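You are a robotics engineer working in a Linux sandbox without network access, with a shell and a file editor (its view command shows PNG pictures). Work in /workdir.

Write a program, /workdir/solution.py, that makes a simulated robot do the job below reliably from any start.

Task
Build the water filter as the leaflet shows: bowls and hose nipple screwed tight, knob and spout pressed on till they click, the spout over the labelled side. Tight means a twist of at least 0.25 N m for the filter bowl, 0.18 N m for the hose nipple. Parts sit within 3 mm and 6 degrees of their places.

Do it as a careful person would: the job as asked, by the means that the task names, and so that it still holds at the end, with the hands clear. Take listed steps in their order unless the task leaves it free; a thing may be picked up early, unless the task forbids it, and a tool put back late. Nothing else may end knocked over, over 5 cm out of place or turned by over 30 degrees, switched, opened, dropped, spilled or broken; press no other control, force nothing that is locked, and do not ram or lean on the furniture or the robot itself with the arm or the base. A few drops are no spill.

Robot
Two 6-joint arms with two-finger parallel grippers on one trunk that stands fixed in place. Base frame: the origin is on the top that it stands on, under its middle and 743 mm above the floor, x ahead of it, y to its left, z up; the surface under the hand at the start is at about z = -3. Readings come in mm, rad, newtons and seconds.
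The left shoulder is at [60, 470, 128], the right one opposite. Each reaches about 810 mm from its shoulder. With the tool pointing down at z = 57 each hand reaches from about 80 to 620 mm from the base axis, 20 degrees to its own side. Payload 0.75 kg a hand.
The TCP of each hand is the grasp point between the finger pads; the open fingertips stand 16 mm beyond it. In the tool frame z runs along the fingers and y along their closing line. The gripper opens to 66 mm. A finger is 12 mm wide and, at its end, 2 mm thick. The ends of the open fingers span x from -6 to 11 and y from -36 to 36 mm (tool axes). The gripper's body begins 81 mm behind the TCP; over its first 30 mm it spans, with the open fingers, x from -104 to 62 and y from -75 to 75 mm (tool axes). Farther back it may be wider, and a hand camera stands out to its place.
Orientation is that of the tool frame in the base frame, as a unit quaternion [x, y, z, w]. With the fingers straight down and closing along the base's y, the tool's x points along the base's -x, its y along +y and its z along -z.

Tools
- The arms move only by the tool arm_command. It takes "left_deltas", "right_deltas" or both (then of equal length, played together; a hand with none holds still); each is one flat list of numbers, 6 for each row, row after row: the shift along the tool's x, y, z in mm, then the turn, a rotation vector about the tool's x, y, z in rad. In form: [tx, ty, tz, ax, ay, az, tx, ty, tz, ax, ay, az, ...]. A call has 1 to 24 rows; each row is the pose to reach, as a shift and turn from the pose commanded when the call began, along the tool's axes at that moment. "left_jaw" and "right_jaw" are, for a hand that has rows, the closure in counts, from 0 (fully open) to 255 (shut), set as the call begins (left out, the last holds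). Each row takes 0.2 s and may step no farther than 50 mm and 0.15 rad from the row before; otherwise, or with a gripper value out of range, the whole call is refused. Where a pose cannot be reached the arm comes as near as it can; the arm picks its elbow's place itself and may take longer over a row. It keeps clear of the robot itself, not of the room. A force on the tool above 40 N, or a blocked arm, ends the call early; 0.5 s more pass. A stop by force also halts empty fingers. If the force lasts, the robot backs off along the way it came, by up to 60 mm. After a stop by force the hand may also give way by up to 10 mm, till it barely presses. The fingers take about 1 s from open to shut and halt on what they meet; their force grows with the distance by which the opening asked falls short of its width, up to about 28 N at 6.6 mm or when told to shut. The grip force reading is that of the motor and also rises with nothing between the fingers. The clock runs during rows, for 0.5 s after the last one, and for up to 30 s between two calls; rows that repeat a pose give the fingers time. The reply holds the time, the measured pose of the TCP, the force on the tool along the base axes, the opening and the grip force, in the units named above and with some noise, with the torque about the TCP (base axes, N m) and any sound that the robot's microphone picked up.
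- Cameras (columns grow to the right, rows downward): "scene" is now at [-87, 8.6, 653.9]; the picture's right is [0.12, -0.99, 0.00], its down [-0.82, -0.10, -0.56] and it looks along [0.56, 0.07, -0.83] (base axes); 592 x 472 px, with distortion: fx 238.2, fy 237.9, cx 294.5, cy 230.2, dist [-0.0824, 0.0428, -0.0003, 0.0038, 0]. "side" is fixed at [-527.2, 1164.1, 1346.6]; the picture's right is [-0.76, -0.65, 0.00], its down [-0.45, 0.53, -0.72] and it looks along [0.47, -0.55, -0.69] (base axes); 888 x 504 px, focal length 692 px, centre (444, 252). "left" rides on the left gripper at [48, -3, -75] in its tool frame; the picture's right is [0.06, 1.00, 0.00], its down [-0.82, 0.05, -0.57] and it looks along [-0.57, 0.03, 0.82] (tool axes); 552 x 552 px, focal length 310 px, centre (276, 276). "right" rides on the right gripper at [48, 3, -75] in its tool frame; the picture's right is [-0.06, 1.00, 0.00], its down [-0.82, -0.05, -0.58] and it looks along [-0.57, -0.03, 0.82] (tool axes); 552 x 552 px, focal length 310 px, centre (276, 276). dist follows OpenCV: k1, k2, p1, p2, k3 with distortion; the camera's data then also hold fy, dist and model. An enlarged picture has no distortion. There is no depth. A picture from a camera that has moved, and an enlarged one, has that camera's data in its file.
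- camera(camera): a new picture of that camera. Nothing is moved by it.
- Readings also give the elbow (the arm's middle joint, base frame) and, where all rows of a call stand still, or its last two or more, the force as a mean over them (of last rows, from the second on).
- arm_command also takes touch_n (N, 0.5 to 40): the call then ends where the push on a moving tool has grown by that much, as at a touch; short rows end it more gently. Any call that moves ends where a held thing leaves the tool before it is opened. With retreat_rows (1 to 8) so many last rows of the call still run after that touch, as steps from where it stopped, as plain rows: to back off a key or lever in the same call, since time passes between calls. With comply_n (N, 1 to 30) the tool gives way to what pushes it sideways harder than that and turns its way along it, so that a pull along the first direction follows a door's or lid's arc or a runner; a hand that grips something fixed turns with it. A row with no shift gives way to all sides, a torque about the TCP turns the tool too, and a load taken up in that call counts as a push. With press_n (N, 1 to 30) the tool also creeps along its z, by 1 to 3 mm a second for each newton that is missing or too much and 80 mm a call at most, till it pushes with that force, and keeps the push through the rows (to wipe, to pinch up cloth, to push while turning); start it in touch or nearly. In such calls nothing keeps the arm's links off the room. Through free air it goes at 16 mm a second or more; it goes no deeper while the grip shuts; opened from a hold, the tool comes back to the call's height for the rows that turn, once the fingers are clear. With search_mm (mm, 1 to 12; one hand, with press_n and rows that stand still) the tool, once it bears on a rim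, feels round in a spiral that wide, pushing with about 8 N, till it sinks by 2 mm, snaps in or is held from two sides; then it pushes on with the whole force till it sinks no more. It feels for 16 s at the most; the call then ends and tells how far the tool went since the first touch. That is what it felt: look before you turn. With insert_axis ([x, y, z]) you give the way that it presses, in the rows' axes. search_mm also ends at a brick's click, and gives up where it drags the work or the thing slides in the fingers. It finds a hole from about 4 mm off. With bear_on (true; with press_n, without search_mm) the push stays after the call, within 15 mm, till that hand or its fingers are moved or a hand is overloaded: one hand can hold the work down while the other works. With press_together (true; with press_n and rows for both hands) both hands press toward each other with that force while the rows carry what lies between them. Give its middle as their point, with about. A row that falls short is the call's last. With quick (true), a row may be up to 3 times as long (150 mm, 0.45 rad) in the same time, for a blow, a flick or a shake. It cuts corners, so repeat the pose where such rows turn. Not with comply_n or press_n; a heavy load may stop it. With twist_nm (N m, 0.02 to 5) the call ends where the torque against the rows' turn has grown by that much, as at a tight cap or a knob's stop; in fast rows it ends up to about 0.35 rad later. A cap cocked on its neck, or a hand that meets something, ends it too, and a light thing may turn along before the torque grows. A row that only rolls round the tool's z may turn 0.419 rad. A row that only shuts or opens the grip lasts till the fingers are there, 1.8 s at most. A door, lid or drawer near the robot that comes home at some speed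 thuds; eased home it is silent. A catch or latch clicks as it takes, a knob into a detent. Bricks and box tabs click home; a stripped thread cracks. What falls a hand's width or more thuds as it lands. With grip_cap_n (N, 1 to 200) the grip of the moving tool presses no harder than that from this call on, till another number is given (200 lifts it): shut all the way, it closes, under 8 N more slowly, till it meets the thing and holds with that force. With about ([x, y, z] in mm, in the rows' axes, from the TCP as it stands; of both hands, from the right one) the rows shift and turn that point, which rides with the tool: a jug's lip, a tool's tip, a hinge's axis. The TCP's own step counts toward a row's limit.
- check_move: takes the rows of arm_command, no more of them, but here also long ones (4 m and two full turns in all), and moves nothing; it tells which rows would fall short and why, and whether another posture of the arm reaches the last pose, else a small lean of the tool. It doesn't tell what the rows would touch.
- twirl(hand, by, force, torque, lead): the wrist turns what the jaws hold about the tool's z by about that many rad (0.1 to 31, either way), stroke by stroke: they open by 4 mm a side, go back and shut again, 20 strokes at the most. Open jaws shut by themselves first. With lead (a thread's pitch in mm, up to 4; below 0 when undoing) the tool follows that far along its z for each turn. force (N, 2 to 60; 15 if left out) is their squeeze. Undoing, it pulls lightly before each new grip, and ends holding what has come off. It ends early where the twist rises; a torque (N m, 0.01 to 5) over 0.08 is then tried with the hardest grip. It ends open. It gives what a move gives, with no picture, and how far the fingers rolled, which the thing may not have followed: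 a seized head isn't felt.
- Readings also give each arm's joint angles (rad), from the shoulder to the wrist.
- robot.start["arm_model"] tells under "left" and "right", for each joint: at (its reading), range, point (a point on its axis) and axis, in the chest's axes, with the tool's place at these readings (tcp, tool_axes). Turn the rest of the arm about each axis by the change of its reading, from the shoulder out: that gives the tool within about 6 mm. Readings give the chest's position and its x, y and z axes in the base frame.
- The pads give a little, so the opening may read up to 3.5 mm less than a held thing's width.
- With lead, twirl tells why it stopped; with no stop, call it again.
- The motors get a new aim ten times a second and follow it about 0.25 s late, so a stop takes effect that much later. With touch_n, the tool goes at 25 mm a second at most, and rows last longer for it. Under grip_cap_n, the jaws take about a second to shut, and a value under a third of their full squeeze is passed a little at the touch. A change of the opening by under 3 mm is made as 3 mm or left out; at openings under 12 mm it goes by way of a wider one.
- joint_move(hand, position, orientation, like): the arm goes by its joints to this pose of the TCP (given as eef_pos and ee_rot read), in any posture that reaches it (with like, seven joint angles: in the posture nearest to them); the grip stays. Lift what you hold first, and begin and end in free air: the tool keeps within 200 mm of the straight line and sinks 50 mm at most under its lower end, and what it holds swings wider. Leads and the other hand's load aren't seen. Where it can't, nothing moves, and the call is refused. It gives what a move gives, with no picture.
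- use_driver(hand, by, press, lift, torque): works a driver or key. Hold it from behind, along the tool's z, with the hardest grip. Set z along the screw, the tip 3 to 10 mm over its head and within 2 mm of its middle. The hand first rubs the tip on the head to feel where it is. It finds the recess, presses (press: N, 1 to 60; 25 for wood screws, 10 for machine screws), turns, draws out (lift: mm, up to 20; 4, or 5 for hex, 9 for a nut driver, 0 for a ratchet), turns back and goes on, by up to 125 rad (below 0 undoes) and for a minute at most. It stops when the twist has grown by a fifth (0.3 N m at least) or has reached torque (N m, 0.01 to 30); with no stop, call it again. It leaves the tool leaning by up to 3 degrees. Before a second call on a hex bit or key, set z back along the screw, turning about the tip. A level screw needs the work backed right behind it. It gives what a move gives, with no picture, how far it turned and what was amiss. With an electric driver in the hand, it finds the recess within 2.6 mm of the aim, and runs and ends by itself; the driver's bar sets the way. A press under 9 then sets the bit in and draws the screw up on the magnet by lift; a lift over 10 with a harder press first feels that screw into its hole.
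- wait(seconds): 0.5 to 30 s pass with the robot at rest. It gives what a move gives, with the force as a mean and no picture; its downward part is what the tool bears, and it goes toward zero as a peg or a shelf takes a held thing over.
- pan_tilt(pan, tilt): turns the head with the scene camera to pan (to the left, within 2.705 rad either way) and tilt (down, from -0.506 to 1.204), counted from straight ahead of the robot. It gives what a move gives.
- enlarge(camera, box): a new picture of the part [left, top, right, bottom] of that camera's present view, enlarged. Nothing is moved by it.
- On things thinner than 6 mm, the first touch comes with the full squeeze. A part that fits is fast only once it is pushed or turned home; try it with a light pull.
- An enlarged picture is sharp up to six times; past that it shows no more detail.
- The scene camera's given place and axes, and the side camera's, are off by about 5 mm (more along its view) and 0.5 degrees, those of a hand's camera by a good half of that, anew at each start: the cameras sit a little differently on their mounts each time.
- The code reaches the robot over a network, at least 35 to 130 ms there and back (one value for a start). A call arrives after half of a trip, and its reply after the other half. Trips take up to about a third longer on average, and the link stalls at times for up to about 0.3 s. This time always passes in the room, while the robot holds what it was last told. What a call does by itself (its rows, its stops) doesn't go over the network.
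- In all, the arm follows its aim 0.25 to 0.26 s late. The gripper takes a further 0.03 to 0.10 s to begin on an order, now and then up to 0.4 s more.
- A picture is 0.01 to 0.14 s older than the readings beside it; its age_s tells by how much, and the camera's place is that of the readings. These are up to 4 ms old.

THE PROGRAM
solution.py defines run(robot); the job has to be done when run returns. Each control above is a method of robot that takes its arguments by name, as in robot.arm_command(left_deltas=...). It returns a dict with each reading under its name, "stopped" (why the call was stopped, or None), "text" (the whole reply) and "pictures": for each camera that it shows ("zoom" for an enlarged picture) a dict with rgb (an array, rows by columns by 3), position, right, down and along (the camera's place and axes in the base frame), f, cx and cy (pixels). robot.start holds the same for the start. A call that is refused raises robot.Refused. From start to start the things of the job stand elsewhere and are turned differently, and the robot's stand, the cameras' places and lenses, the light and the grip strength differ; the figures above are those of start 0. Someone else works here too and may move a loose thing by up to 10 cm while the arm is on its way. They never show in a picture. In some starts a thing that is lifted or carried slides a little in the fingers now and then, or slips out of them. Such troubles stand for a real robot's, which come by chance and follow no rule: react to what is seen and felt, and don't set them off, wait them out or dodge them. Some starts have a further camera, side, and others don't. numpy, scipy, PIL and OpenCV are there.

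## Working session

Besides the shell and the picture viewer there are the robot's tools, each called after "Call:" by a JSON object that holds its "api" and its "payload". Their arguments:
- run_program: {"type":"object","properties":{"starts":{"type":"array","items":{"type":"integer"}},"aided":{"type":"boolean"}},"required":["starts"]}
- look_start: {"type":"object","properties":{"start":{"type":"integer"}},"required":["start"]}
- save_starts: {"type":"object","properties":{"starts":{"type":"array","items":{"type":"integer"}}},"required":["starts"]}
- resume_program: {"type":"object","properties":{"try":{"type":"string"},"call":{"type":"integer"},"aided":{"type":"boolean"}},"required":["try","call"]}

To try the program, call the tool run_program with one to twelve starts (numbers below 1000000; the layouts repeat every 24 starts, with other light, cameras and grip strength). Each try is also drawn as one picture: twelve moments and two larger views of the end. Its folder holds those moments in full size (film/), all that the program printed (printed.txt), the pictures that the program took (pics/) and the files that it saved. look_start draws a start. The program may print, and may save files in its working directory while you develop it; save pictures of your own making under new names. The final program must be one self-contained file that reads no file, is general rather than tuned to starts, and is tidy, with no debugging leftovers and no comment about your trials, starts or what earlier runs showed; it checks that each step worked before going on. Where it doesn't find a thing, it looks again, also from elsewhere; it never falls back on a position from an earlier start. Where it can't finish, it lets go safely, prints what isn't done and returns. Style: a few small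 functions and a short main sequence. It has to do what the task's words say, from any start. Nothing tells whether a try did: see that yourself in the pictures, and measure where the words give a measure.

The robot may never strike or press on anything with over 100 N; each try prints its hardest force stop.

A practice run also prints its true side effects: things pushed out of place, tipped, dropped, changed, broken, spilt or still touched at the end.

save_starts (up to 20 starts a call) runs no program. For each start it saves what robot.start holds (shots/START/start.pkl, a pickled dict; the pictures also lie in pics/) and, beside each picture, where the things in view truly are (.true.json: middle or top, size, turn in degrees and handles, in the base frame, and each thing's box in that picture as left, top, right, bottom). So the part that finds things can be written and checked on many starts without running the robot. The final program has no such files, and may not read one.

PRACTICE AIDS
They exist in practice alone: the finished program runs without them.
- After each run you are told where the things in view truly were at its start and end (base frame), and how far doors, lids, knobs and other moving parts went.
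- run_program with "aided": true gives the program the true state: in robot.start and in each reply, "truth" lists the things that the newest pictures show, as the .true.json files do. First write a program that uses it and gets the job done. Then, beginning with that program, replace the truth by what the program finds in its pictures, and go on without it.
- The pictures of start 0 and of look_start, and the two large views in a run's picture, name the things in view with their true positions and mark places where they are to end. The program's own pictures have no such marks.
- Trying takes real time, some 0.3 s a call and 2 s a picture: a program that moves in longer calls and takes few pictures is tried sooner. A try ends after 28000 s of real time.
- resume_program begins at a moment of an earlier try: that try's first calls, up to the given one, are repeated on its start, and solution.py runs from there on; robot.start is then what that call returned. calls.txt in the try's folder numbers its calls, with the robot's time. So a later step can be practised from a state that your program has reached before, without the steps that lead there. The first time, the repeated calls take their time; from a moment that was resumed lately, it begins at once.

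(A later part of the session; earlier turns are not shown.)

```bash
cd /workdir && cat src/e_world.py
```

```text
# ------------------------------------------------------------------ what is where

TABLE_GRID = np.mgrid[40:580:3.0, -640:700:3.0, 0:1].reshape(3, -1).T
HEADINGS = spin(Z, np.arange(36) * 10 * DEG)
SEEN = 0.17  # the least score of a thing that is looked at closely


@dataclass(eq=False)
class Part:
    name: str
    kind: Kind
    pose: np.ndarray = None  # where it was last seen
    last_known: np.ndarray = None  # where it surely was
    lost: bool = True
    fitted: bool = False

    @property
    def toppled(self):
        return lean(self.pose) > 0.4


class Job:
    """The robot, the head and the parts."""

    def __init__(self, robot):
        self.link = Link(robot)
        self.arms = self.link.arms
        self.parts = [Part(name, kind) for name, kind in KINDS.items() for _ in range(kind.count)]
        self.scene = self.scene_pose = self.head = self.rack = self.stand = self.leaflet = None
        self.scale, self.setbacks = 0.96, 0

    @property
    def table(self):
        return self.head[2, 3] - HEAD_HEIGHT * self.scale

    def shape(self, form, colour=''):
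        return Shape(PIECES[form], colour, self.scale)

    def on_head(self, x, y, z=0.0):
        return self.head @ shift(*self.scale * np.array([x, y, z]))

    def middle(self, part):
        return origin(part.pose @ shift(z=part.kind.height * self.scale / 2))

    def nearest_arm(self, point):
        return min(self.arms, key=lambda arm: norm(origin(arm.shoulder) - point))

    def overlook(self, point, radius, masked=True):
        """A view from the robot's head of what lies round a point, without what the arms cover."""
        view = View(self.scene.shoot(self.scene_pose, point, radius), self.scene_pose)
        for arm in self.arms if masked else ():
            for corners in arm.hulls():
                view.mask(corners)
        return view

    def balls(self, part):
        """Balls that fill a part, in its own axes."""
        kind = part.kind
        if kind.form == 'spout':
            balls = np.array([(*point, 7) for point in SPOUT_LINE[::3]] + [(0, 0, 7, 7), (0, 0, 28, 16)])
        else:
            size = min(kind.height, kind.radius) / 2
            balls = np.array([(*(kind.radius - size) * spoke[:2], z, size) for spoke in circle(8)
                              for z in np.linspace(size, kind.height - size, int(kind.height / 25) + 2)])
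        return balls * self.scale

    def rests(self, part):
        """The poses in which a toppled part may lie with its middle over the origin."""
        middle = shift(z=part.kind.height * self.scale / 2)
        return [heading @ shift(*-origin(rest @ middle)[:2], (self.scale - 1) * rest[2, 3]) @ rest
                for rest in FALLEN[part.kind.form] for heading in HEADINGS]

    def blockers(self, part):
        """What may hide some of a part."""
        near = [other for other in self.parts if other is not part and other.pose is not None
                and norm(origin(other.pose - part.pose)[:2]) < 130]
        things = [('head', self.head), ('boss', self.stand)] + [(other.kind.form, other.pose) for other in near]
        return [(self.shape(form), pose) for form, pose in things if pose is not None]

    def plate(self):
        return Solid(self.on_head(-5.6, -5.5), 0, -60, 0, (63.5 * self.scale, 223 * self.scale))

    def over_head(self, pose):
        return self.plate().distance(origin(pose) * [1, 1, 0]) < 0

    def fixtures(self):
        """The leaflet, the far end of the work space, the robot's own fixed parts, the head and the holders."""
        s = self.scale
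        solids = [self.leaflet, Solid(shift(890), 0, -50, 900, (200, 1500)),
                  Solid(np.eye(4), 55, -20, 70), Solid(spin(Y, -0.2), 40, 0, 700), self.plate()]
        posts = [(place, 39, 13.75) for place in SOCKETS] + [(place, 7.5, 20) for place in SOCKETS]
        posts += [(INLET, 11, 20), (OUTLET, 14, 18.5), (STEM, 11.5, 7), (STEM, 4, 21.6)]
        solids += [Solid(self.on_head(*place), radius * s, 0, top * s) for place, radius, top in posts]
        for arm in self.arms:
            solids += [Solid(arm.shoulder, 88, -130, 45), Solid(arm.shoulder, 104, -130, -114),
                       Solid(arm.shoulder @ shift(-55), 0, -140, -126, (170, 112))]
        if self.rack is not None:
            solids += [Solid(self.rack @ shift(y=y * s), 0, -20, 0, (120 * s, 3)) for y in (-19, 19)]
            solids += [Solid(self.rack, 0, -20, -10 * s, (122 * s, 38 * s))]
        if self.stand is not None:
            solids += [Solid(self.stand, 0, -25, -6 * s, (38 * s, 38 * s)), Solid(self.stand, 20 * s, -25, 16 * s)]
        return solids

    def clutter(self, but=None):
        solids = self.fixtures()
        for part in self.parts:
            if part is but or part.pose is None:
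                continue
            if part.kind.form == 'spout':
                s = self.scale
                solids += [Solid(part.pose, 13 * s, 0, 42 * s), Solid(part.pose, 7, 0, 150 * s),
                           Solid(part.pose @ shift(32 * s), 7, 123 * s, 178 * s, (32 * s, 0))]
            else:
                solids.append(Solid(part.pose, part.kind.radius * self.scale, 0, part.kind.height * self.scale))
        return solids

    def solids(self, but=None):
        return self.clutter(but) + [Solid(shift(z=self.table), 0, -200, 0, (2000, 2000))]

    def go(self, arm, q, berth=BERTH):
        """Brings an arm, with the part that it holds, to joint angles; the other arm makes way first."""
        for other in self.arms:
            if other is not arm and q is not Arm.PARKED:
                self.park(other)
        load, up = NO_LOAD, None
        if arm.part is not None:
            balls = self.balls(arm.part)
            load, up = np.c_[apply(arm.held, balls[:, :3]), balls[:, 3]], arm.held[:3, 2]
        arm.travel(*route(arm, q, self.solids(arm.part), max(arm.gap, arm.opening), load, up, berth))

    def park(self, arm):
        if not arm.parked:
            self.go(arm, Arm.PARKED)


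def sighting(views, shape, pose, spread, frame=None):
    """The score of a pose, in the view that shows it best, once it is fitted to the views; and that pose."""
    pose, share = refine(views, shape, pose, np.array(spread), frame)
    return share * max(match(view, shape, pose[None], 0.7)[0] for view in views), pose


def table_views(job):
    return [job.overlook(np.array([x, y, 40.0]), 235) for x in (190, 420) for y in (490, 180, -130, -440)]


def white_balance(job, views):
    """The gains that bring the head's plate to one light grey."""
    spots = np.array([origin(job.on_head(x, y)) for x in (-45, 45) for y in (-150, -50, 50, 150, 205)])
    colours = np.vstack([view.read(view.rgb, view.project(spots[view.shows(spots)])) for view in views])
    return np.float32(210 / np.median(colours, 0))


def to_level(view, pose, height):
    """How much larger a thing seen at a pose must be if it stands level at this height, and its pose there."""
    eye = origin(view.pose)
    stretch = (eye[2] - height) / (eye[2] - pose[2, 3])
    return stretch, shift(*eye + stretch * (origin(pose) - eye)) @ spin(Z, np.arctan2(pose[1, 0], pose[0, 0]))


def find_head(job):
    """Places the head by its three blue sockets, and takes a first scale from the table's usual height."""
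    views, socket = table_views(job), job.shape('socket', 'blue')
    rings = apart([ring for view in views for ring in search(view, socket, shift(z=34), TABLE_GRID, 5)], 50)[:6]
    if len(rings) < 3:
        raise Trouble('the filter head is not in sight')
    a, b, c = min(itertools.permutations([origin(pose) for _, pose in rings], 3),
                  key=lambda row: norm(row[0] + row[2] - 2 * row[1]) + abs(norm(row[0] - row[2]) - 194) / 2)
    job.scale = norm(a - c) / 202
    near = [view for view in views if view.shows(b)]
    guesses = shift(*b) @ spin(Z, np.arctan2(a[1] - c[1], a[0] - c[0]) + np.array([-0.5, 0.5]) * np.pi)
    pose, share = max((refine(near, job.shape('head'), guess, np.array([5, 5, 8, 0.01, 0.01, 0.03]), reaches=(5, 3, 2, 1))
                       for guess in guesses), key=lambda fit: fit[1])
    if share < 0.5:
        raise Trouble('the filter head is not in sight')
    stretch, foot = to_level(near[0], shift(z=-HEAD_HEIGHT * job.scale) @ pose, -4)
    job.scale *= stretch
    job.head = foot @ shift(z=HEAD_HEIGHT * job.scale)
    job.scene.gain = white_balance(job, near)


def find_leaflet(job):
    """The room that the leaflet takes up; if it can't be made out, all that is behind the parts stands for it."""
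    view, shape = job.overlook(origin(job.on_head(300, 0, 100)), 650), Shape(PIECES['leaflet'])
    grid = np.mgrid[405:720:9.0, -405:585:9.0, -90:61:15.0].reshape(3, -1).T
    spread = np.array([10, 10, 10, 0.005, 0.01, 0.04])
    found = [entry for turn in spin(Z, np.arange(-24, 25, 4) * DEG) for entry in search(view, shape, turn, grid, 3, 6)]
    for _, pose in apart(found)[:3]:
        score, pose = sighting([view], shape, hunt([view], shape, pose, spread, pose, 5), spread)
        if score > 0.55:
            size, pose = to_level(view, pose, job.table)
            return Solid(pose @ LEAFLET_LEAN @ shift(154 * size), 10, -150, 10, (154 * size, 215 * size))
    farthest = max([job.head[0, 3] + 150] + [part.pose[0, 3] for part in job.parts if part.pose is not None])
    return Solid(shift(farthest + 40, 0, job.table) @ LEAFLET_LEAN, 0, -150, 0, (340, 900))


def track_head(job):
    """The head stands loose: finds how it has slid, and takes what stands on it along."""
    view, shape = job.overlook(origin(job.head), 250), job.shape('head')
    view.blockers = [(job.shape(part.kind.form), part.pose) for part in job.parts if part.pose is not None]
    spread = np.array([4, 4, 0, 0, 0, 0.02])
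    score, head = sighting([view], shape, job.head, spread)
    for width in (1, 3, 8):
        if score < 0.5:
            guess = hunt([view], job.shape('head', 'blue'), job.head, width * spread, job.head, 2 + 2 * width)
            score, head = best([(score, head), sighting([view], shape, guess, spread)])
    slide = head @ inv(job.head) if score > SEEN else np.eye(4)
    for part in job.parts:
        if part.pose is not None and job.over_head(part.pose) and all(part is not arm.part for arm in job.arms):
            part.pose = slide @ part.pose
    job.head = slide @ job.head
    return slide


def in_stand(job, views):
    """Scores and poses of what looks like the spout in its stand."""
    post, stand = job.shape('post'), job.shape('stand')
    rest = shift(z=job.table + STAND_HEIGHT * job.scale)
    spread = np.array([2, 2, 0, 0.002, 0.002, 0.1])
    around = 60 * circle(12) + np.outer(np.arange(12) % 2, [0, 0, 170])
    for _, pose in apart([found for view in views for found in search(view, post, rest, TABLE_GRID, 3)])[:8]:
        _, view = best((view.shows(origin(pose) + around).sum(), view) for view in views)
        _, pose = best((match(view, stand, turned[None], 3)[0], turned) for turned in pose @ HEADINGS)
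        yield sighting([view], stand, hunt([view], stand, pose, spread, pose, 3), spread)


def standing(job, views, kind):
    """Scores and poses of what looks like a part of this kind, upright on the table or in its holder."""
    if kind.form == 'spout':
        yield from in_stand(job, views)
        return
    shape = job.shape(kind.form, kind.colour)
    for view, height in itertools.product(views, (0, RACK_HEIGHT) if kind.form == 'seal' else (0,)):
        for _, pose in search(view, shape, shift(z=job.table + height * job.scale), TABLE_GRID, kind.count + 2):
            score, pose = sighting([view], shape, pose, [3, 3, 0.05, 0.001, 0.001, 0])
            racked = job.rack is None or (abs(origin(inv(job.rack) @ pose)) < [125, 40, 10]).all()
            yield score * (1.2 if height and racked else 1), pose


def may_rest(job, part, pose):
    """Whether a part can stay so: it isn't in another thing, and a tall one that leans has something to lean on."""
    balls = job.balls(part)
    gap = min((solid.distance(apply(pose, balls[:, :3])) - balls[:, 3]).min() for solid in job.clutter(part))
    return -10 < gap < (12 if part.kind.height > 100 and 0.2 < lean(pose) < 1.4 else np.inf)


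def fallen(job, views, part):
    """Scores and poses of what looks like the part, fallen on the table or the head; a top falls the farthest."""
    kind, spread = part.kind, np.array([3, 3, 0.7, 0.04, 0.04, 0.08])
    shape, middle = job.shape(kind.form, kind.colour), shift(z=kind.height * job.scale / 2)
    start, radius = (origin(job.head), 900) if part.last_known is None else (part.last_known, 70 + 110 * job.setbacks)
    grid = TABLE_GRID[::2][norm((TABLE_GRID[::2] - start)[:, :2], axis=1) < radius] + [0, 0, job.table]
    grid[job.over_head(shift(*grid.T)), 2] += PLATE_HEIGHT * job.scale
    grid = grid[np.min([solid.distance(grid + [0, 0, 22]) for solid in job.clutter(part)], 0) > 0]
    found = [(score * (0.8 if (origin(pose @ middle) - start)[:2] @ pose[:2, 2] < 0 else 1), pose @ middle, view)
             for view, rest in itertools.product(views, [np.eye(4), *job.rests(part)])
             for score, pose in search(view, shape, rest, grid, 3, 3) if may_rest(job, part, pose)]
    for _, centre, view in apart(found)[:10]:
        frame = shift(*origin(centre @ inv(middle)))
        score, pose = sighting([view], shape, hunt([view], shape, centre @ inv(middle), spread, frame, 3), spread, frame)
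        yield score * may_rest(job, part, pose), pose


def candidates(job, views, parts, thorough):
    """Relative scores, poses and the name for what looks like some like parts."""
    kind, lost = parts[0].kind, [part for part in parts if part.lost]
    found = [(score, pose) for score, pose in standing(job, views, kind) if job.plate().distance(origin(pose)) > 5]
    if thorough and lost and sum(score > 0.75 * kind.usual for score, _ in apart(found)) < len(parts):
        found += fallen(job, views, lost[0])
    return [(score / kind.usual, pose, parts[0].name) for score, pose in found]


def take_stock(job, views, thorough=False):
    """Finds the loose parts in the views, if `thorough` also fallen ones; one that isn't seen keeps its place."""
    loose = [part for part in job.parts if part.lost
             or not job.over_head(part.pose) and any(view.shows(origin(part.pose)) for view in views)]
    seen = [candidate for _, like in itertools.groupby(loose, lambda part: part.name)
            for candidate in candidates(job, views, list(like), thorough)]
    for score, pose, name in apart(seen):
        like = [part for part in loose if part.name == name]
        if like and score > 0.52:
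            part = min(like, key=lambda part: 40 if part.lost else norm(origin(part.pose - pose)))
            loose.remove(part)
            part.pose, part.lost = pose, False
            if name == 'spout' and lean(pose) < 0.1:
                job.stand, part.pose = pose, pose @ SPOUT_LEAN
    racked = [origin(part.pose) for part in job.parts if part.name == 'seal' and not part.lost
              and not job.over_head(part.pose) and part.pose[2, 3] > job.table + 8]
    if len(racked) == 3:
        along = np.linalg.svd(racked - np.mean(racked, 0))[2][0]
        job.rack = shift(*np.mean(racked, 0)) @ spin(Z, np.arctan2(along[1], along[0]))


def lookouts(job, arm, points, near, far):
    """Many clear postures from which the hand's camera has one of the points in the free half of its picture."""
    yaw, tilt, roll, distance = RANDOM.uniform([-np.pi, 0, -np.pi, near], [np.pi, 0.7, np.pi, far], (1500, 4)).T
    q = arm.angles(shift(*RANDOM.choice(points, 1500).T) @ spin(Z, yaw) @ spin(Y, np.pi - tilt) @ spin(Z, roll)
                   @ shift(0.25 * distance - 48, 0, 75 - 0.97 * distance))
    q = q[reachable(q) & (q[:, 2] > 0.6) & (q[:, 4] > 0.6)]
    return q[clearances(arm, q, 66, job.solids()).min(1) > WIDE_BERTH]


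def turn_to(job, point, near, far):
    """Brings a hand to where it sees a point from some clear side; gives its arm, if there is such a side."""
    arm = job.nearest_arm(point)
    postures = lookouts(job, arm, point[None], near, far)[:8]
    if not len(postures):
        return None
    arm.opening = 66
    job.go(arm, min(postures, key=lambda q: norm(q - arm.q)), WIDE_BERTH)
    return arm


def seek_lost(job):
    """While a part is lost, looks over the table with the hands' cameras."""
    for x, y in itertools.product((450, 230), (-100, 100, 300, 500, -300, -500)):
        point = np.array([x, y, job.table + 60])
        arm = any(part.lost for part in job.parts) and turn_to(job, point, 250, 320)
        if arm:
            take_stock(job, [arm.look(point, 170, least=0.7)], thorough=job.setbacks > 0)


# ------------------------------------------------------------------ calibration

GAZES = [(0.12, 1.0), (-0.1, 1.05), (0.3, 0.9)]  # pan and tilt, one for each attempt
ERROR_SPREAD = np.r_[15, 15, 12, np.full(3, DEG), np.array([1, 1, 1, 2.5, 2.5, 2.5]) * DEG, 3, 3, 4, np.full(3, 0.4 * DEG)]


def telling_postures(arm, postures, count):
    """The postures that tell the most about the arm's errors, in a handy order."""
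    def slope(q):
        def camera(errors):
            return (to_pose(errors[:6]) @ frames(q + errors[6:12])[2] @ arm.bracket @ to_pose(errors[12:]))
        undo = inv(camera(np.zeros(18)))
        return jacobian(lambda x: to_vector(undo @ camera(x * ERROR_SPREAD)) / np.repeat([0.3, 0.001], 3), np.zeros(18))

    slopes = slope(postures)
    gains = np.swapaxes(slopes, 1, 2) @ slopes
    known, chosen = np.eye(18), []
    for _ in range(count):
        chosen.append(np.linalg.slogdet(known + gains)[1].argmax())
        known = known + gains[chosen[-1]]
    return sorted(postures[chosen], key=lambda q: q[5])


def measure_head(job, arm, doubt):
    """The edges of the head and of the fingers in one picture, for an arm whose errors are that much in doubt."""
    view = arm.look(origin(job.head), 1000, masked=False, least=0.7)
    q, tool = arm.angles(view.pose @ inv(arm.mount())), view.pose @ inv(arm.mount())
    found = {}
    for name, shape, pose, spread, slack in (('fingers', fingers(66, 28), tool, [3, 3, 3, 0.005, 0.005, 0.005], 3),
                                             ('head', job.shape('head', 'blue'), job.head, [14, 14, 14, 0.05, 0.05, 0.05], 12)):
        spread = np.array(spread)
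        pose = hunt([view], shape, pose, spread * doubt, view.pose, slack * doubt)
        pose, share = refine([view], shape, pose, spread, view.pose, (3, 2, 1.2, 0.8))
        if share > 0.5:
            found[name] = find_edges(view, shape, pose, 0.6)
        arm.mask(view)
    view.layers.clear()
    return [(arm, q, name, edges, job.scale) for name, edges in found.items()]


def adjust(job, records):
    """Solves for both arms' errors and for the scale, so that all recorded edges fit."""
    def adopt(x):
        job.arms[0].errors, job.arms[1].errors = x[:36].reshape(2, 18) * ERROR_SPREAD
        job.scale = records[0][4] + 0.015 * x[36]

    def misses(x):
        adopt(x)
        return np.concatenate([
            edges.misses(edges.view.pose @ inv(arm.mount())) / 0.8 if name == 'fingers' else
            edges.misses(edges.view.pose @ inv(arm.tool(q) @ arm.mount()) @ job.head
                         @ np.diag([job.scale / scale] * 3 + [1]))
            for arm, q, name, edges, scale in records])

    x = np.r_[job.arms[0].errors / ERROR_SPREAD, job.arms[1].errors / ERROR_SPREAD, (job.scale - records[0][4]) / 0.015]
    for outlier in (30, 3, 0.5):
        x = solve(misses, x, outlier, 2)
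    return np.median(abs(misses(x)))


def calibrate(job):
    """Each hand looks at the head from several sides, which tells where its fingers and its camera truly are."""
    records = []
    for arm in job.arms:
        spots = np.array([origin(job.on_head(0, y)) for y in range(-100, 101, 25)])
        views = []
        for q in telling_postures(arm, lookouts(job, arm, spots, 180, 320), 8):
            job.go(arm, q, WIDE_BERTH)
            found = measure_head(job, arm, 1 if len(views) < 3 else 0.4)
            views += [edges.view for _, _, name, edges, _ in found if name == 'head']
            records += found
            misfit = adjust(job, records) if records else np.inf
        if len(views) < 5 or misfit > 0.6:
            raise Trouble(f'the {arm.name} arm could not be calibrated on the head')
        arm.camera.gain = arm.camera.gain * white_balance(job, views[3:])
        job.park(arm)


def survey(job):
    """Corrects the scene camera's pose so that it sees the head where the arms have it, and finds the parts."""
    views = table_views(job)
    near = [view for view in views if view.shows(origin(job.head))]
    spread = np.array([10, 10, 15, 0.015, 0.015, 0.02])
    seen, _ = refine(near, job.shape('head'), job.head, spread, reaches=(5, 3, 2, 1, 1))
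    job.scene_pose = job.head @ inv(seen) @ job.scene_pose
    for view in views:
        view.pose = job.scene_pose
    take_stock(job, views)
    job.leaflet = find_leaflet(job)


def get_bearings(job):
    """Finds the head, calibrates on it and finds the parts."""
    for arm in job.arms:
        arm.withdraw()
    pan, tilt = GAZES[job.setbacks % len(GAZES)]
    job.link.call('pan_tilt', pan=pan, tilt=tilt)
    picture = job.link.call('camera', camera='scene')['pictures']['scene']
    job.scene, job.scene_pose = Camera(job.link, 'scene', picture), camera_pose(picture)
    find_head(job)
    survey(job)
    calibrate(job)
    survey(job)
    seek_lost(job)
```

```bash
cd /workdir && cat src/f_handle.py
```

```text
# ------------------------------------------------------------------ taking and placing

HOVER = 50
TURNS = spin(Z, np.arange(24) * 15 * DEG)
# How far a part may be from where it is thought to be: a shift and a turn, along and about x, y and z.
STANDING = np.array([4, 4, 0.08, 0.001, 0.001, 0])
PLACED = np.array([1, 1, 3, 0.03, 0.03, 0])
HELD = np.array([0.1, 0.1, 0.1, 0.001, 0.003, 0])
SLIPPED = np.array([2, 0.3, 3, 0.02, 0.08, 0])


def holds(job, part):
    """The poses, in tool axes, in which a part may be held, and what each costs; setbacks vary the choice."""
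    kind = part.kind
    sides = [-30.33, 30.33] if kind.form == 'seal' else [0]
    turns = np.r_[-135:-40:15, 45:140:15] * DEG if kind.form == 'spout' else [0]
    tilts = np.arange(-2.1, 2.15, 0.15) if part.toppled else np.arange(-0.6, 1.25, 0.15)
    tilt, side, turn = np.array(list(itertools.product(tilts, sides, turns))).T
    height = kind.floor * job.scale + 4 * abs(np.cos(tilt)) + 5.1 * abs(np.sin(tilt))
    beyond = 2 * np.sign(tilt) * (kind.form == 'spout')
    held = inv(spin(Z, turn) @ shift(beyond, side * job.scale, height) @ spin(Y, np.pi - tilt) @ shift(*-PINCH))
    balls = job.balls(part)
    gaps = norm(apply(held, balls[:, :3])[:, :, None] - HAND_BALLS[:, :3], axis=3) - balls[:, 3:] - HAND_BALLS[:, 3]
    clear = gaps.min((1, 2)) > 7
    costs = 1.5 * abs(tilt - 0.1) + (3 * np.cos(turn) ** 2 if kind.form == 'spout' else 0)
    costs += 0.4 * job.setbacks * RANDOM.random(len(costs))
    return held[clear], costs[clear]


def jaw_room(job, part):
    """The opening with which the fingers come to a part and leave it."""
    play = {'seal': 11, 'spout': 26}.get(part.name, 7 if part.toppled else 18)
    return min(part.kind.waist * job.scale + play, 66)


def easiest(job, arm, part, pose, held, rise):
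    """For each hold, the cost of the easiest way to take or leave the part at a pose, and how it is turned for that."""
    turns = TURNS[:1] if part.kind.form == 'spout' else TURNS
    tools = pose @ turns @ inv(held)[:, None]
    stations = ([tools @ shift(z=-back) for back in (0, HOVER / 2, HOVER)] + [shift(z=up) @ tools for up in (rise / 2, rise)])
    costs = strain(arm, np.stack(stations, 2).reshape(-1, 5, 4, 4), jaw_room(job, part), job.solids(part))
    costs = costs.reshape(len(held), -1)
    return costs.min(1), turns[costs.argmin(1)]


def rise(job, part, pose):
    """How far the part has to go up from a pose to be free."""
    if job.over_head(pose):
        return max(job.head[2, 3] + part.kind.top * job.scale - pose[2, 3], 0) + 14
    return 35


def plan(job, part, source, goal):
    """The cheapest way for one hand to move the part from one pose to another: cost, arm, hold and first turn."""
    held, costs = holds(job, part)
    plans = []
    for arm in job.arms:
        taking, turns = easiest(job, arm, part, source, held, rise(job, part, source))
        total = costs + taking
        if np.isfinite(total).any():
            total += easiest(job, arm, part, goal, held, rise(job, part, goal))[0]
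        plans.append((total.min(), arm, held[total.argmin()], turns[total.argmin()]))
    return min(plans, key=lambda entry: entry[0])


def free_spots(job, part, near):
    """A few poses on open table, the roomiest near a point first; a toppled part may also lie there."""
    grid = np.mgrid[90:480:15.0, -450:451:15.0, job.table + 5:job.table + 6].reshape(3, -1).T
    size = max(part.kind.radius, part.toppled * (part.kind.height / 2 - 10))
    room = np.min([solid.distance(grid) for solid in job.clutter(part)], 0) - size
    merits = np.minimum(room, 55) - 0.15 * norm((grid - near)[:, :2] * [0.4, 1], axis=1)
    spots = apart([(merit, shift(*spot[:2], job.table)) for merit, spot in zip(merits[room > 20], grid[room > 20])], 60)
    rests = job.rests(part)[:len(HEADINGS):6] if part.toppled else []
    return [pose for _, pose in spots[:6]] + [pose @ rest for _, pose in spots[:3] for rest in rests]


def close_ups(job, arm, part):
    middle, size = job.middle(part), job.scale * (part.kind.radius + 0.4 * part.kind.height) + 16
    views = [arm.look(middle, size)]
    if part.name == 'spout' or job.over_head(part.pose):
        views.append(job.overlook(middle, 1.4 * size, masked=part.name != 'spout'))
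    for view in views:
        view.blockers = job.blockers(part)
    return views


def best_fit(job, part, views, doubt, frame):
    """The score and pose of the part in the views, where its pose is known within `doubt` about `frame`."""
    shape = job.shape(part.kind.form, part.kind.colour)
    if part.toppled:
        doubt = doubt + [0, 0, 0.3, 0.01, 0.01, 0.02] * doubt[:1]
    elif part.name == 'spout':
        doubt = doubt + [0, 0, 0.3, 0.005, 0.005, 0.001] * doubt[:1]
    guesses = [part.pose, hunt(views, shape, part.pose, doubt, frame, max(doubt[0], 2))]
    return best(sighting(views, shape, guess, doubt, frame) for guess in guesses)


def adopt_pose(job, part, pose, views):
    """Takes a fitted pose for the part's; over the head, the spout's heading goes by its arc alone."""
    part.pose, part.last_known = pose, origin(pose)
    if part.name == 'spout' and job.over_head(pose):
        turns, arc = np.arange(-45, 45.1, 0.5) * DEG, job.shape('arc')
        scores = [match(views[-1], arc, turned[None], 0.7)[0] for turned in pose @ spin(Z, turns)]
        part.pose = pose @ spin(Z, turns[np.argmax(scores - np.minimum(0.25 * abs(turns), 0.08))])


def examine(job, arm, part, doubt, least=SEEN):
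    """Measures the pose of a part that isn't carried; tells whether it is there, with at `least` that score."""
    views = close_ups(job, arm, part)
    score, pose = best_fit(job, part, views, doubt, shift(*origin(part.pose)))
    part.lost = score < least
    if not part.lost:
        adopt_pose(job, part, pose, views)
    return not part.lost


def check_place(job, arm, part, doubt):
    if not examine(job, arm, part, doubt):
        raise Trouble(f'the {part.name} is not where it was')


def in_grip(job, arm, part):
    waist = part.kind.waist * job.scale
    return abs(arm.gap + 1 - waist) < 2.3 + 0.05 * waist


def check_grip(job, arm, part):
    if not in_grip(job, arm, part):
        raise Trouble(f'the {part.name} is not in the hand')


def swung_fit(job, part, views, pinch):
    """The score and pose of a part that may have swung or slid far between the fingers."""
    shape, found = job.shape(part.kind.form, part.kind.colour), []
    slides = shift(*np.mgrid[-15:16:1.5, 0:1, -27:28:1.5].reshape(3, -1))
    for swing in spin(Y, np.arange(-54, 55, 3) * DEG):
        poses = pinch @ swing @ slides @ inv(pinch) @ part.pose
        scores = sum(match(view, shape, poses, 1.5) for view in views)
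        found.append((scores.max(), poses[scores.argmax()]))
    return best(sighting(views, shape, pose, SLIPPED, pinch) for _, pose in apart(found, 0)[:5])


def check_hold(job, arm):
    """Measures how the part sits in the hand; tells how far its foot has slipped."""
    part, before = arm.part, arm.held
    check_grip(job, arm, part)
    part.pose = arm.pose @ arm.held
    pinch = arm.pose @ shift(*PINCH) @ spin(Y, np.arctan2(arm.held[0, 2], arm.held[2, 2]))
    views = close_ups(job, arm, part)
    fits = [best_fit(job, part, views, doubt, pinch) for doubt in (HELD, SLIPPED)]
    if best(fits)[0] < 0.45:
        fits.append(swung_fit(job, part, views, pinch))
    _, score, pose = best((weight * score, score, pose) for weight, (score, pose) in zip((1, 0.76, 0.6), fits))
    if score < SEEN:
        raise Trouble(f'the {part.name} has shifted in the hand')
    adopt_pose(job, part, pose, views)
    arm.held = inv(arm.pose) @ part.pose
    return norm(origin(arm.held - before))


def approach(job, arm, tool, opening):
    """Brings the empty hand to hover behind a pose."""
    arm.opening = opening
    job.go(arm, arm.within_reach(tool @ shift(z=-HOVER)))


def close_on(job, arm, part, tool, squeeze=200):
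    """Slides the open fingers round a part and grips it."""
    arm.glide(tool, 8, free=False)
    if arm.miss(tool, PINCH) @ tool[:3, 2] < -7:
        raise Trouble(f'the fingers do not get round the {part.name}')
    arm.settle(tool, PINCH, 0.85, 1)
    arm.grip(0, squeeze)
    check_grip(job, arm, part)


def grasp(job, part, goal):
    """Takes hold of a part in the way that suits its goal; gives the arm."""
    cost, arm, held, turn = plan(job, part, part.pose, goal)
    if not np.isfinite(cost):
        raise Trouble(f'no hand gets to the {part.name}')
    hand, short = turn @ inv(held), shift(z=-min(part.kind.height - part.kind.floor + 8, 24))
    approach(job, arm, part.pose @ hand, max(jaw_room(job, part), 40))
    check_place(job, arm, part, STANDING)
    arm.opening = jaw_room(job, part)
    arm.glide(part.pose @ hand @ short, 10)
    check_place(job, arm, part, STANDING / 2)
    tool = part.pose @ hand
    arm.settle(tool @ short, PINCH, 1.2, 2)
    close_on(job, arm, part, tool)
    check_place(job, arm, part, STANDING / 4)
    arm.part, arm.held, arm.source = part, inv(arm.pose) @ part.pose, part.pose
    return arm


def lift(job, arm):
    """Lifts the held part free; one that stands crooked in the head is first set upright."""
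    pose = arm.pose @ arm.held
    if job.over_head(pose) and 0.07 < lean(pose) < 0.4:
        arm.glide(shift(z=4) @ righted(pose) @ inv(arm.held), 6, free=False)
    arm.glide(shift(z=rise(job, arm.part, arm.pose @ arm.held)) @ arm.pose, 10, free=False)


def carry(job, arm, goals):
    """Carries the held part to over the first goal that it can be put on; gives that, turned as suits the arm."""
    for goal in goals:
        height = rise(job, arm.part, goal)
        (cost,), (turn,) = easiest(job, arm, arm.part, goal, arm.held[None], height)
        if np.isfinite(cost):
            job.go(arm, arm.angles(shift(z=height) @ goal @ turn @ inv(arm.held)))
            return goal @ turn
    raise Trouble(f'the {arm.part.name} cannot be put down as it is held')


def line_up(job, arm, goal, height):
    """Holds the part so high over its goal; gives the goal as it now is."""
    if job.over_head(goal):
        goal = track_head(job) @ goal
    tool = shift(z=height) @ goal @ inv(arm.held)
    arm.glide(tool, 12)
    arm.settle(tool, origin(arm.held), 0.7)
    return goal


def lower(arm, goal, height):
    """Lowers the held part onto a pose from so far above it, until it bears; tells how far above it stopped."""
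    tip, seated = origin(arm.held), goal @ inv(arm.held)
    give = arm.pose[2, 3] - arm.tool(arm.q + sag(arm.q, 2.5) - sag(arm.q))[2, 3]
    for up in np.linspace(height, -0.5, int(height / 3) + 2)[1:]:
        arm.nudge(shift(z=up) @ seated, tip, free=False)
        if arm.miss(seated, tip)[2] > up + 1.2 + give:
            break
    return arm.miss(seated, tip)[2]


def insert(arm, goal, depth):
    """Lowers the held part from just above its mouth, pushing harder the deeper it gets; tells how far it is short."""
    short = lower(arm, goal, depth + 3)
    for force in np.arange(4, arm.part.kind.force + 1, 4):
        if 0.8 < short < depth - force / 8:
            arm.push(arm.angles(shift(z=-min(short, 3)) @ arm.pose), force)
            short = arm.miss(goal @ inv(arm.held), origin(arm.held))[2]
    return short


def put(job, arm, goal, depth):
    """Carries the held part over its goal and brings it down; it has little play on the last `depth` of the way."""
    part, height = arm.part, rise(job, arm.part, goal)
    for _ in range(3):
        goal = carry(job, arm, [goal])
        if check_hold(job, arm) < 5:
            break
    for stop in (height - 6, depth + 12) if height > depth + 50 else ():
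        goal = line_up(job, arm, goal, stop)
        check_hold(job, arm)
    for attempt in range(6):
        goal = line_up(job, arm, goal, depth + 3)
        if insert(arm, goal, depth) < max(2 + 0.3 * attempt, 0.55 * depth):
            part.pose = goal
            return
        arm.glide(shift(z=depth + 9) @ goal @ inv(arm.held), 6, free=False)
        check_hold(job, arm)
    raise Trouble(f'the {part.name} does not go in')


def back_off(arm):
    tool = arm.pose
    arm.glide(tool @ shift(z=-HOVER / 2), 10, free=False)
    arm.opening = max(arm.opening, 40)
    arm.glide(tool @ shift(z=-HOVER))


def let_go(job, arm):
    arm.follow([arm.q], free=False)
    arm.part.pose = arm.pose @ arm.held
    arm.grip(jaw_room(job, arm.part))
    arm.part = None
    back_off(arm)


def put_back(job, arm):
    """Frees a hand of its part: that stays where it has gone into the head, and else goes back where it was."""
    part, pose = arm.part, arm.pose @ arm.held
    arm.grip(0)
    if arm.gap < 0.7:
        arm.part, part.pose, part.lost, part.last_known = None, None, True, origin(pose)
        return
    if not job.over_head(pose) or pose[2, 3] > job.on_head(0, 0, part.kind.mouth)[2, 3]:
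        if job.over_head(pose):
            lift(job, arm)
        spots = [*arm.source @ TURNS[::3], *free_spots(job, part, origin(pose))]
        spot = carry(job, arm, sorted(spots, key=lambda spot: lean(spot) > 0.4))
        lower(arm, line_up(job, arm, spot, 25), 25)
    let_go(job, arm)


def clear_hands(job):
    """Empties both hands and parks them."""
    for arm in job.arms:
        if arm.part is not None:
            put_back(job, arm)
        if not arm.parked:
            arm.grip(max(arm.opening, arm.gap + 10))
            job.park(arm)
```

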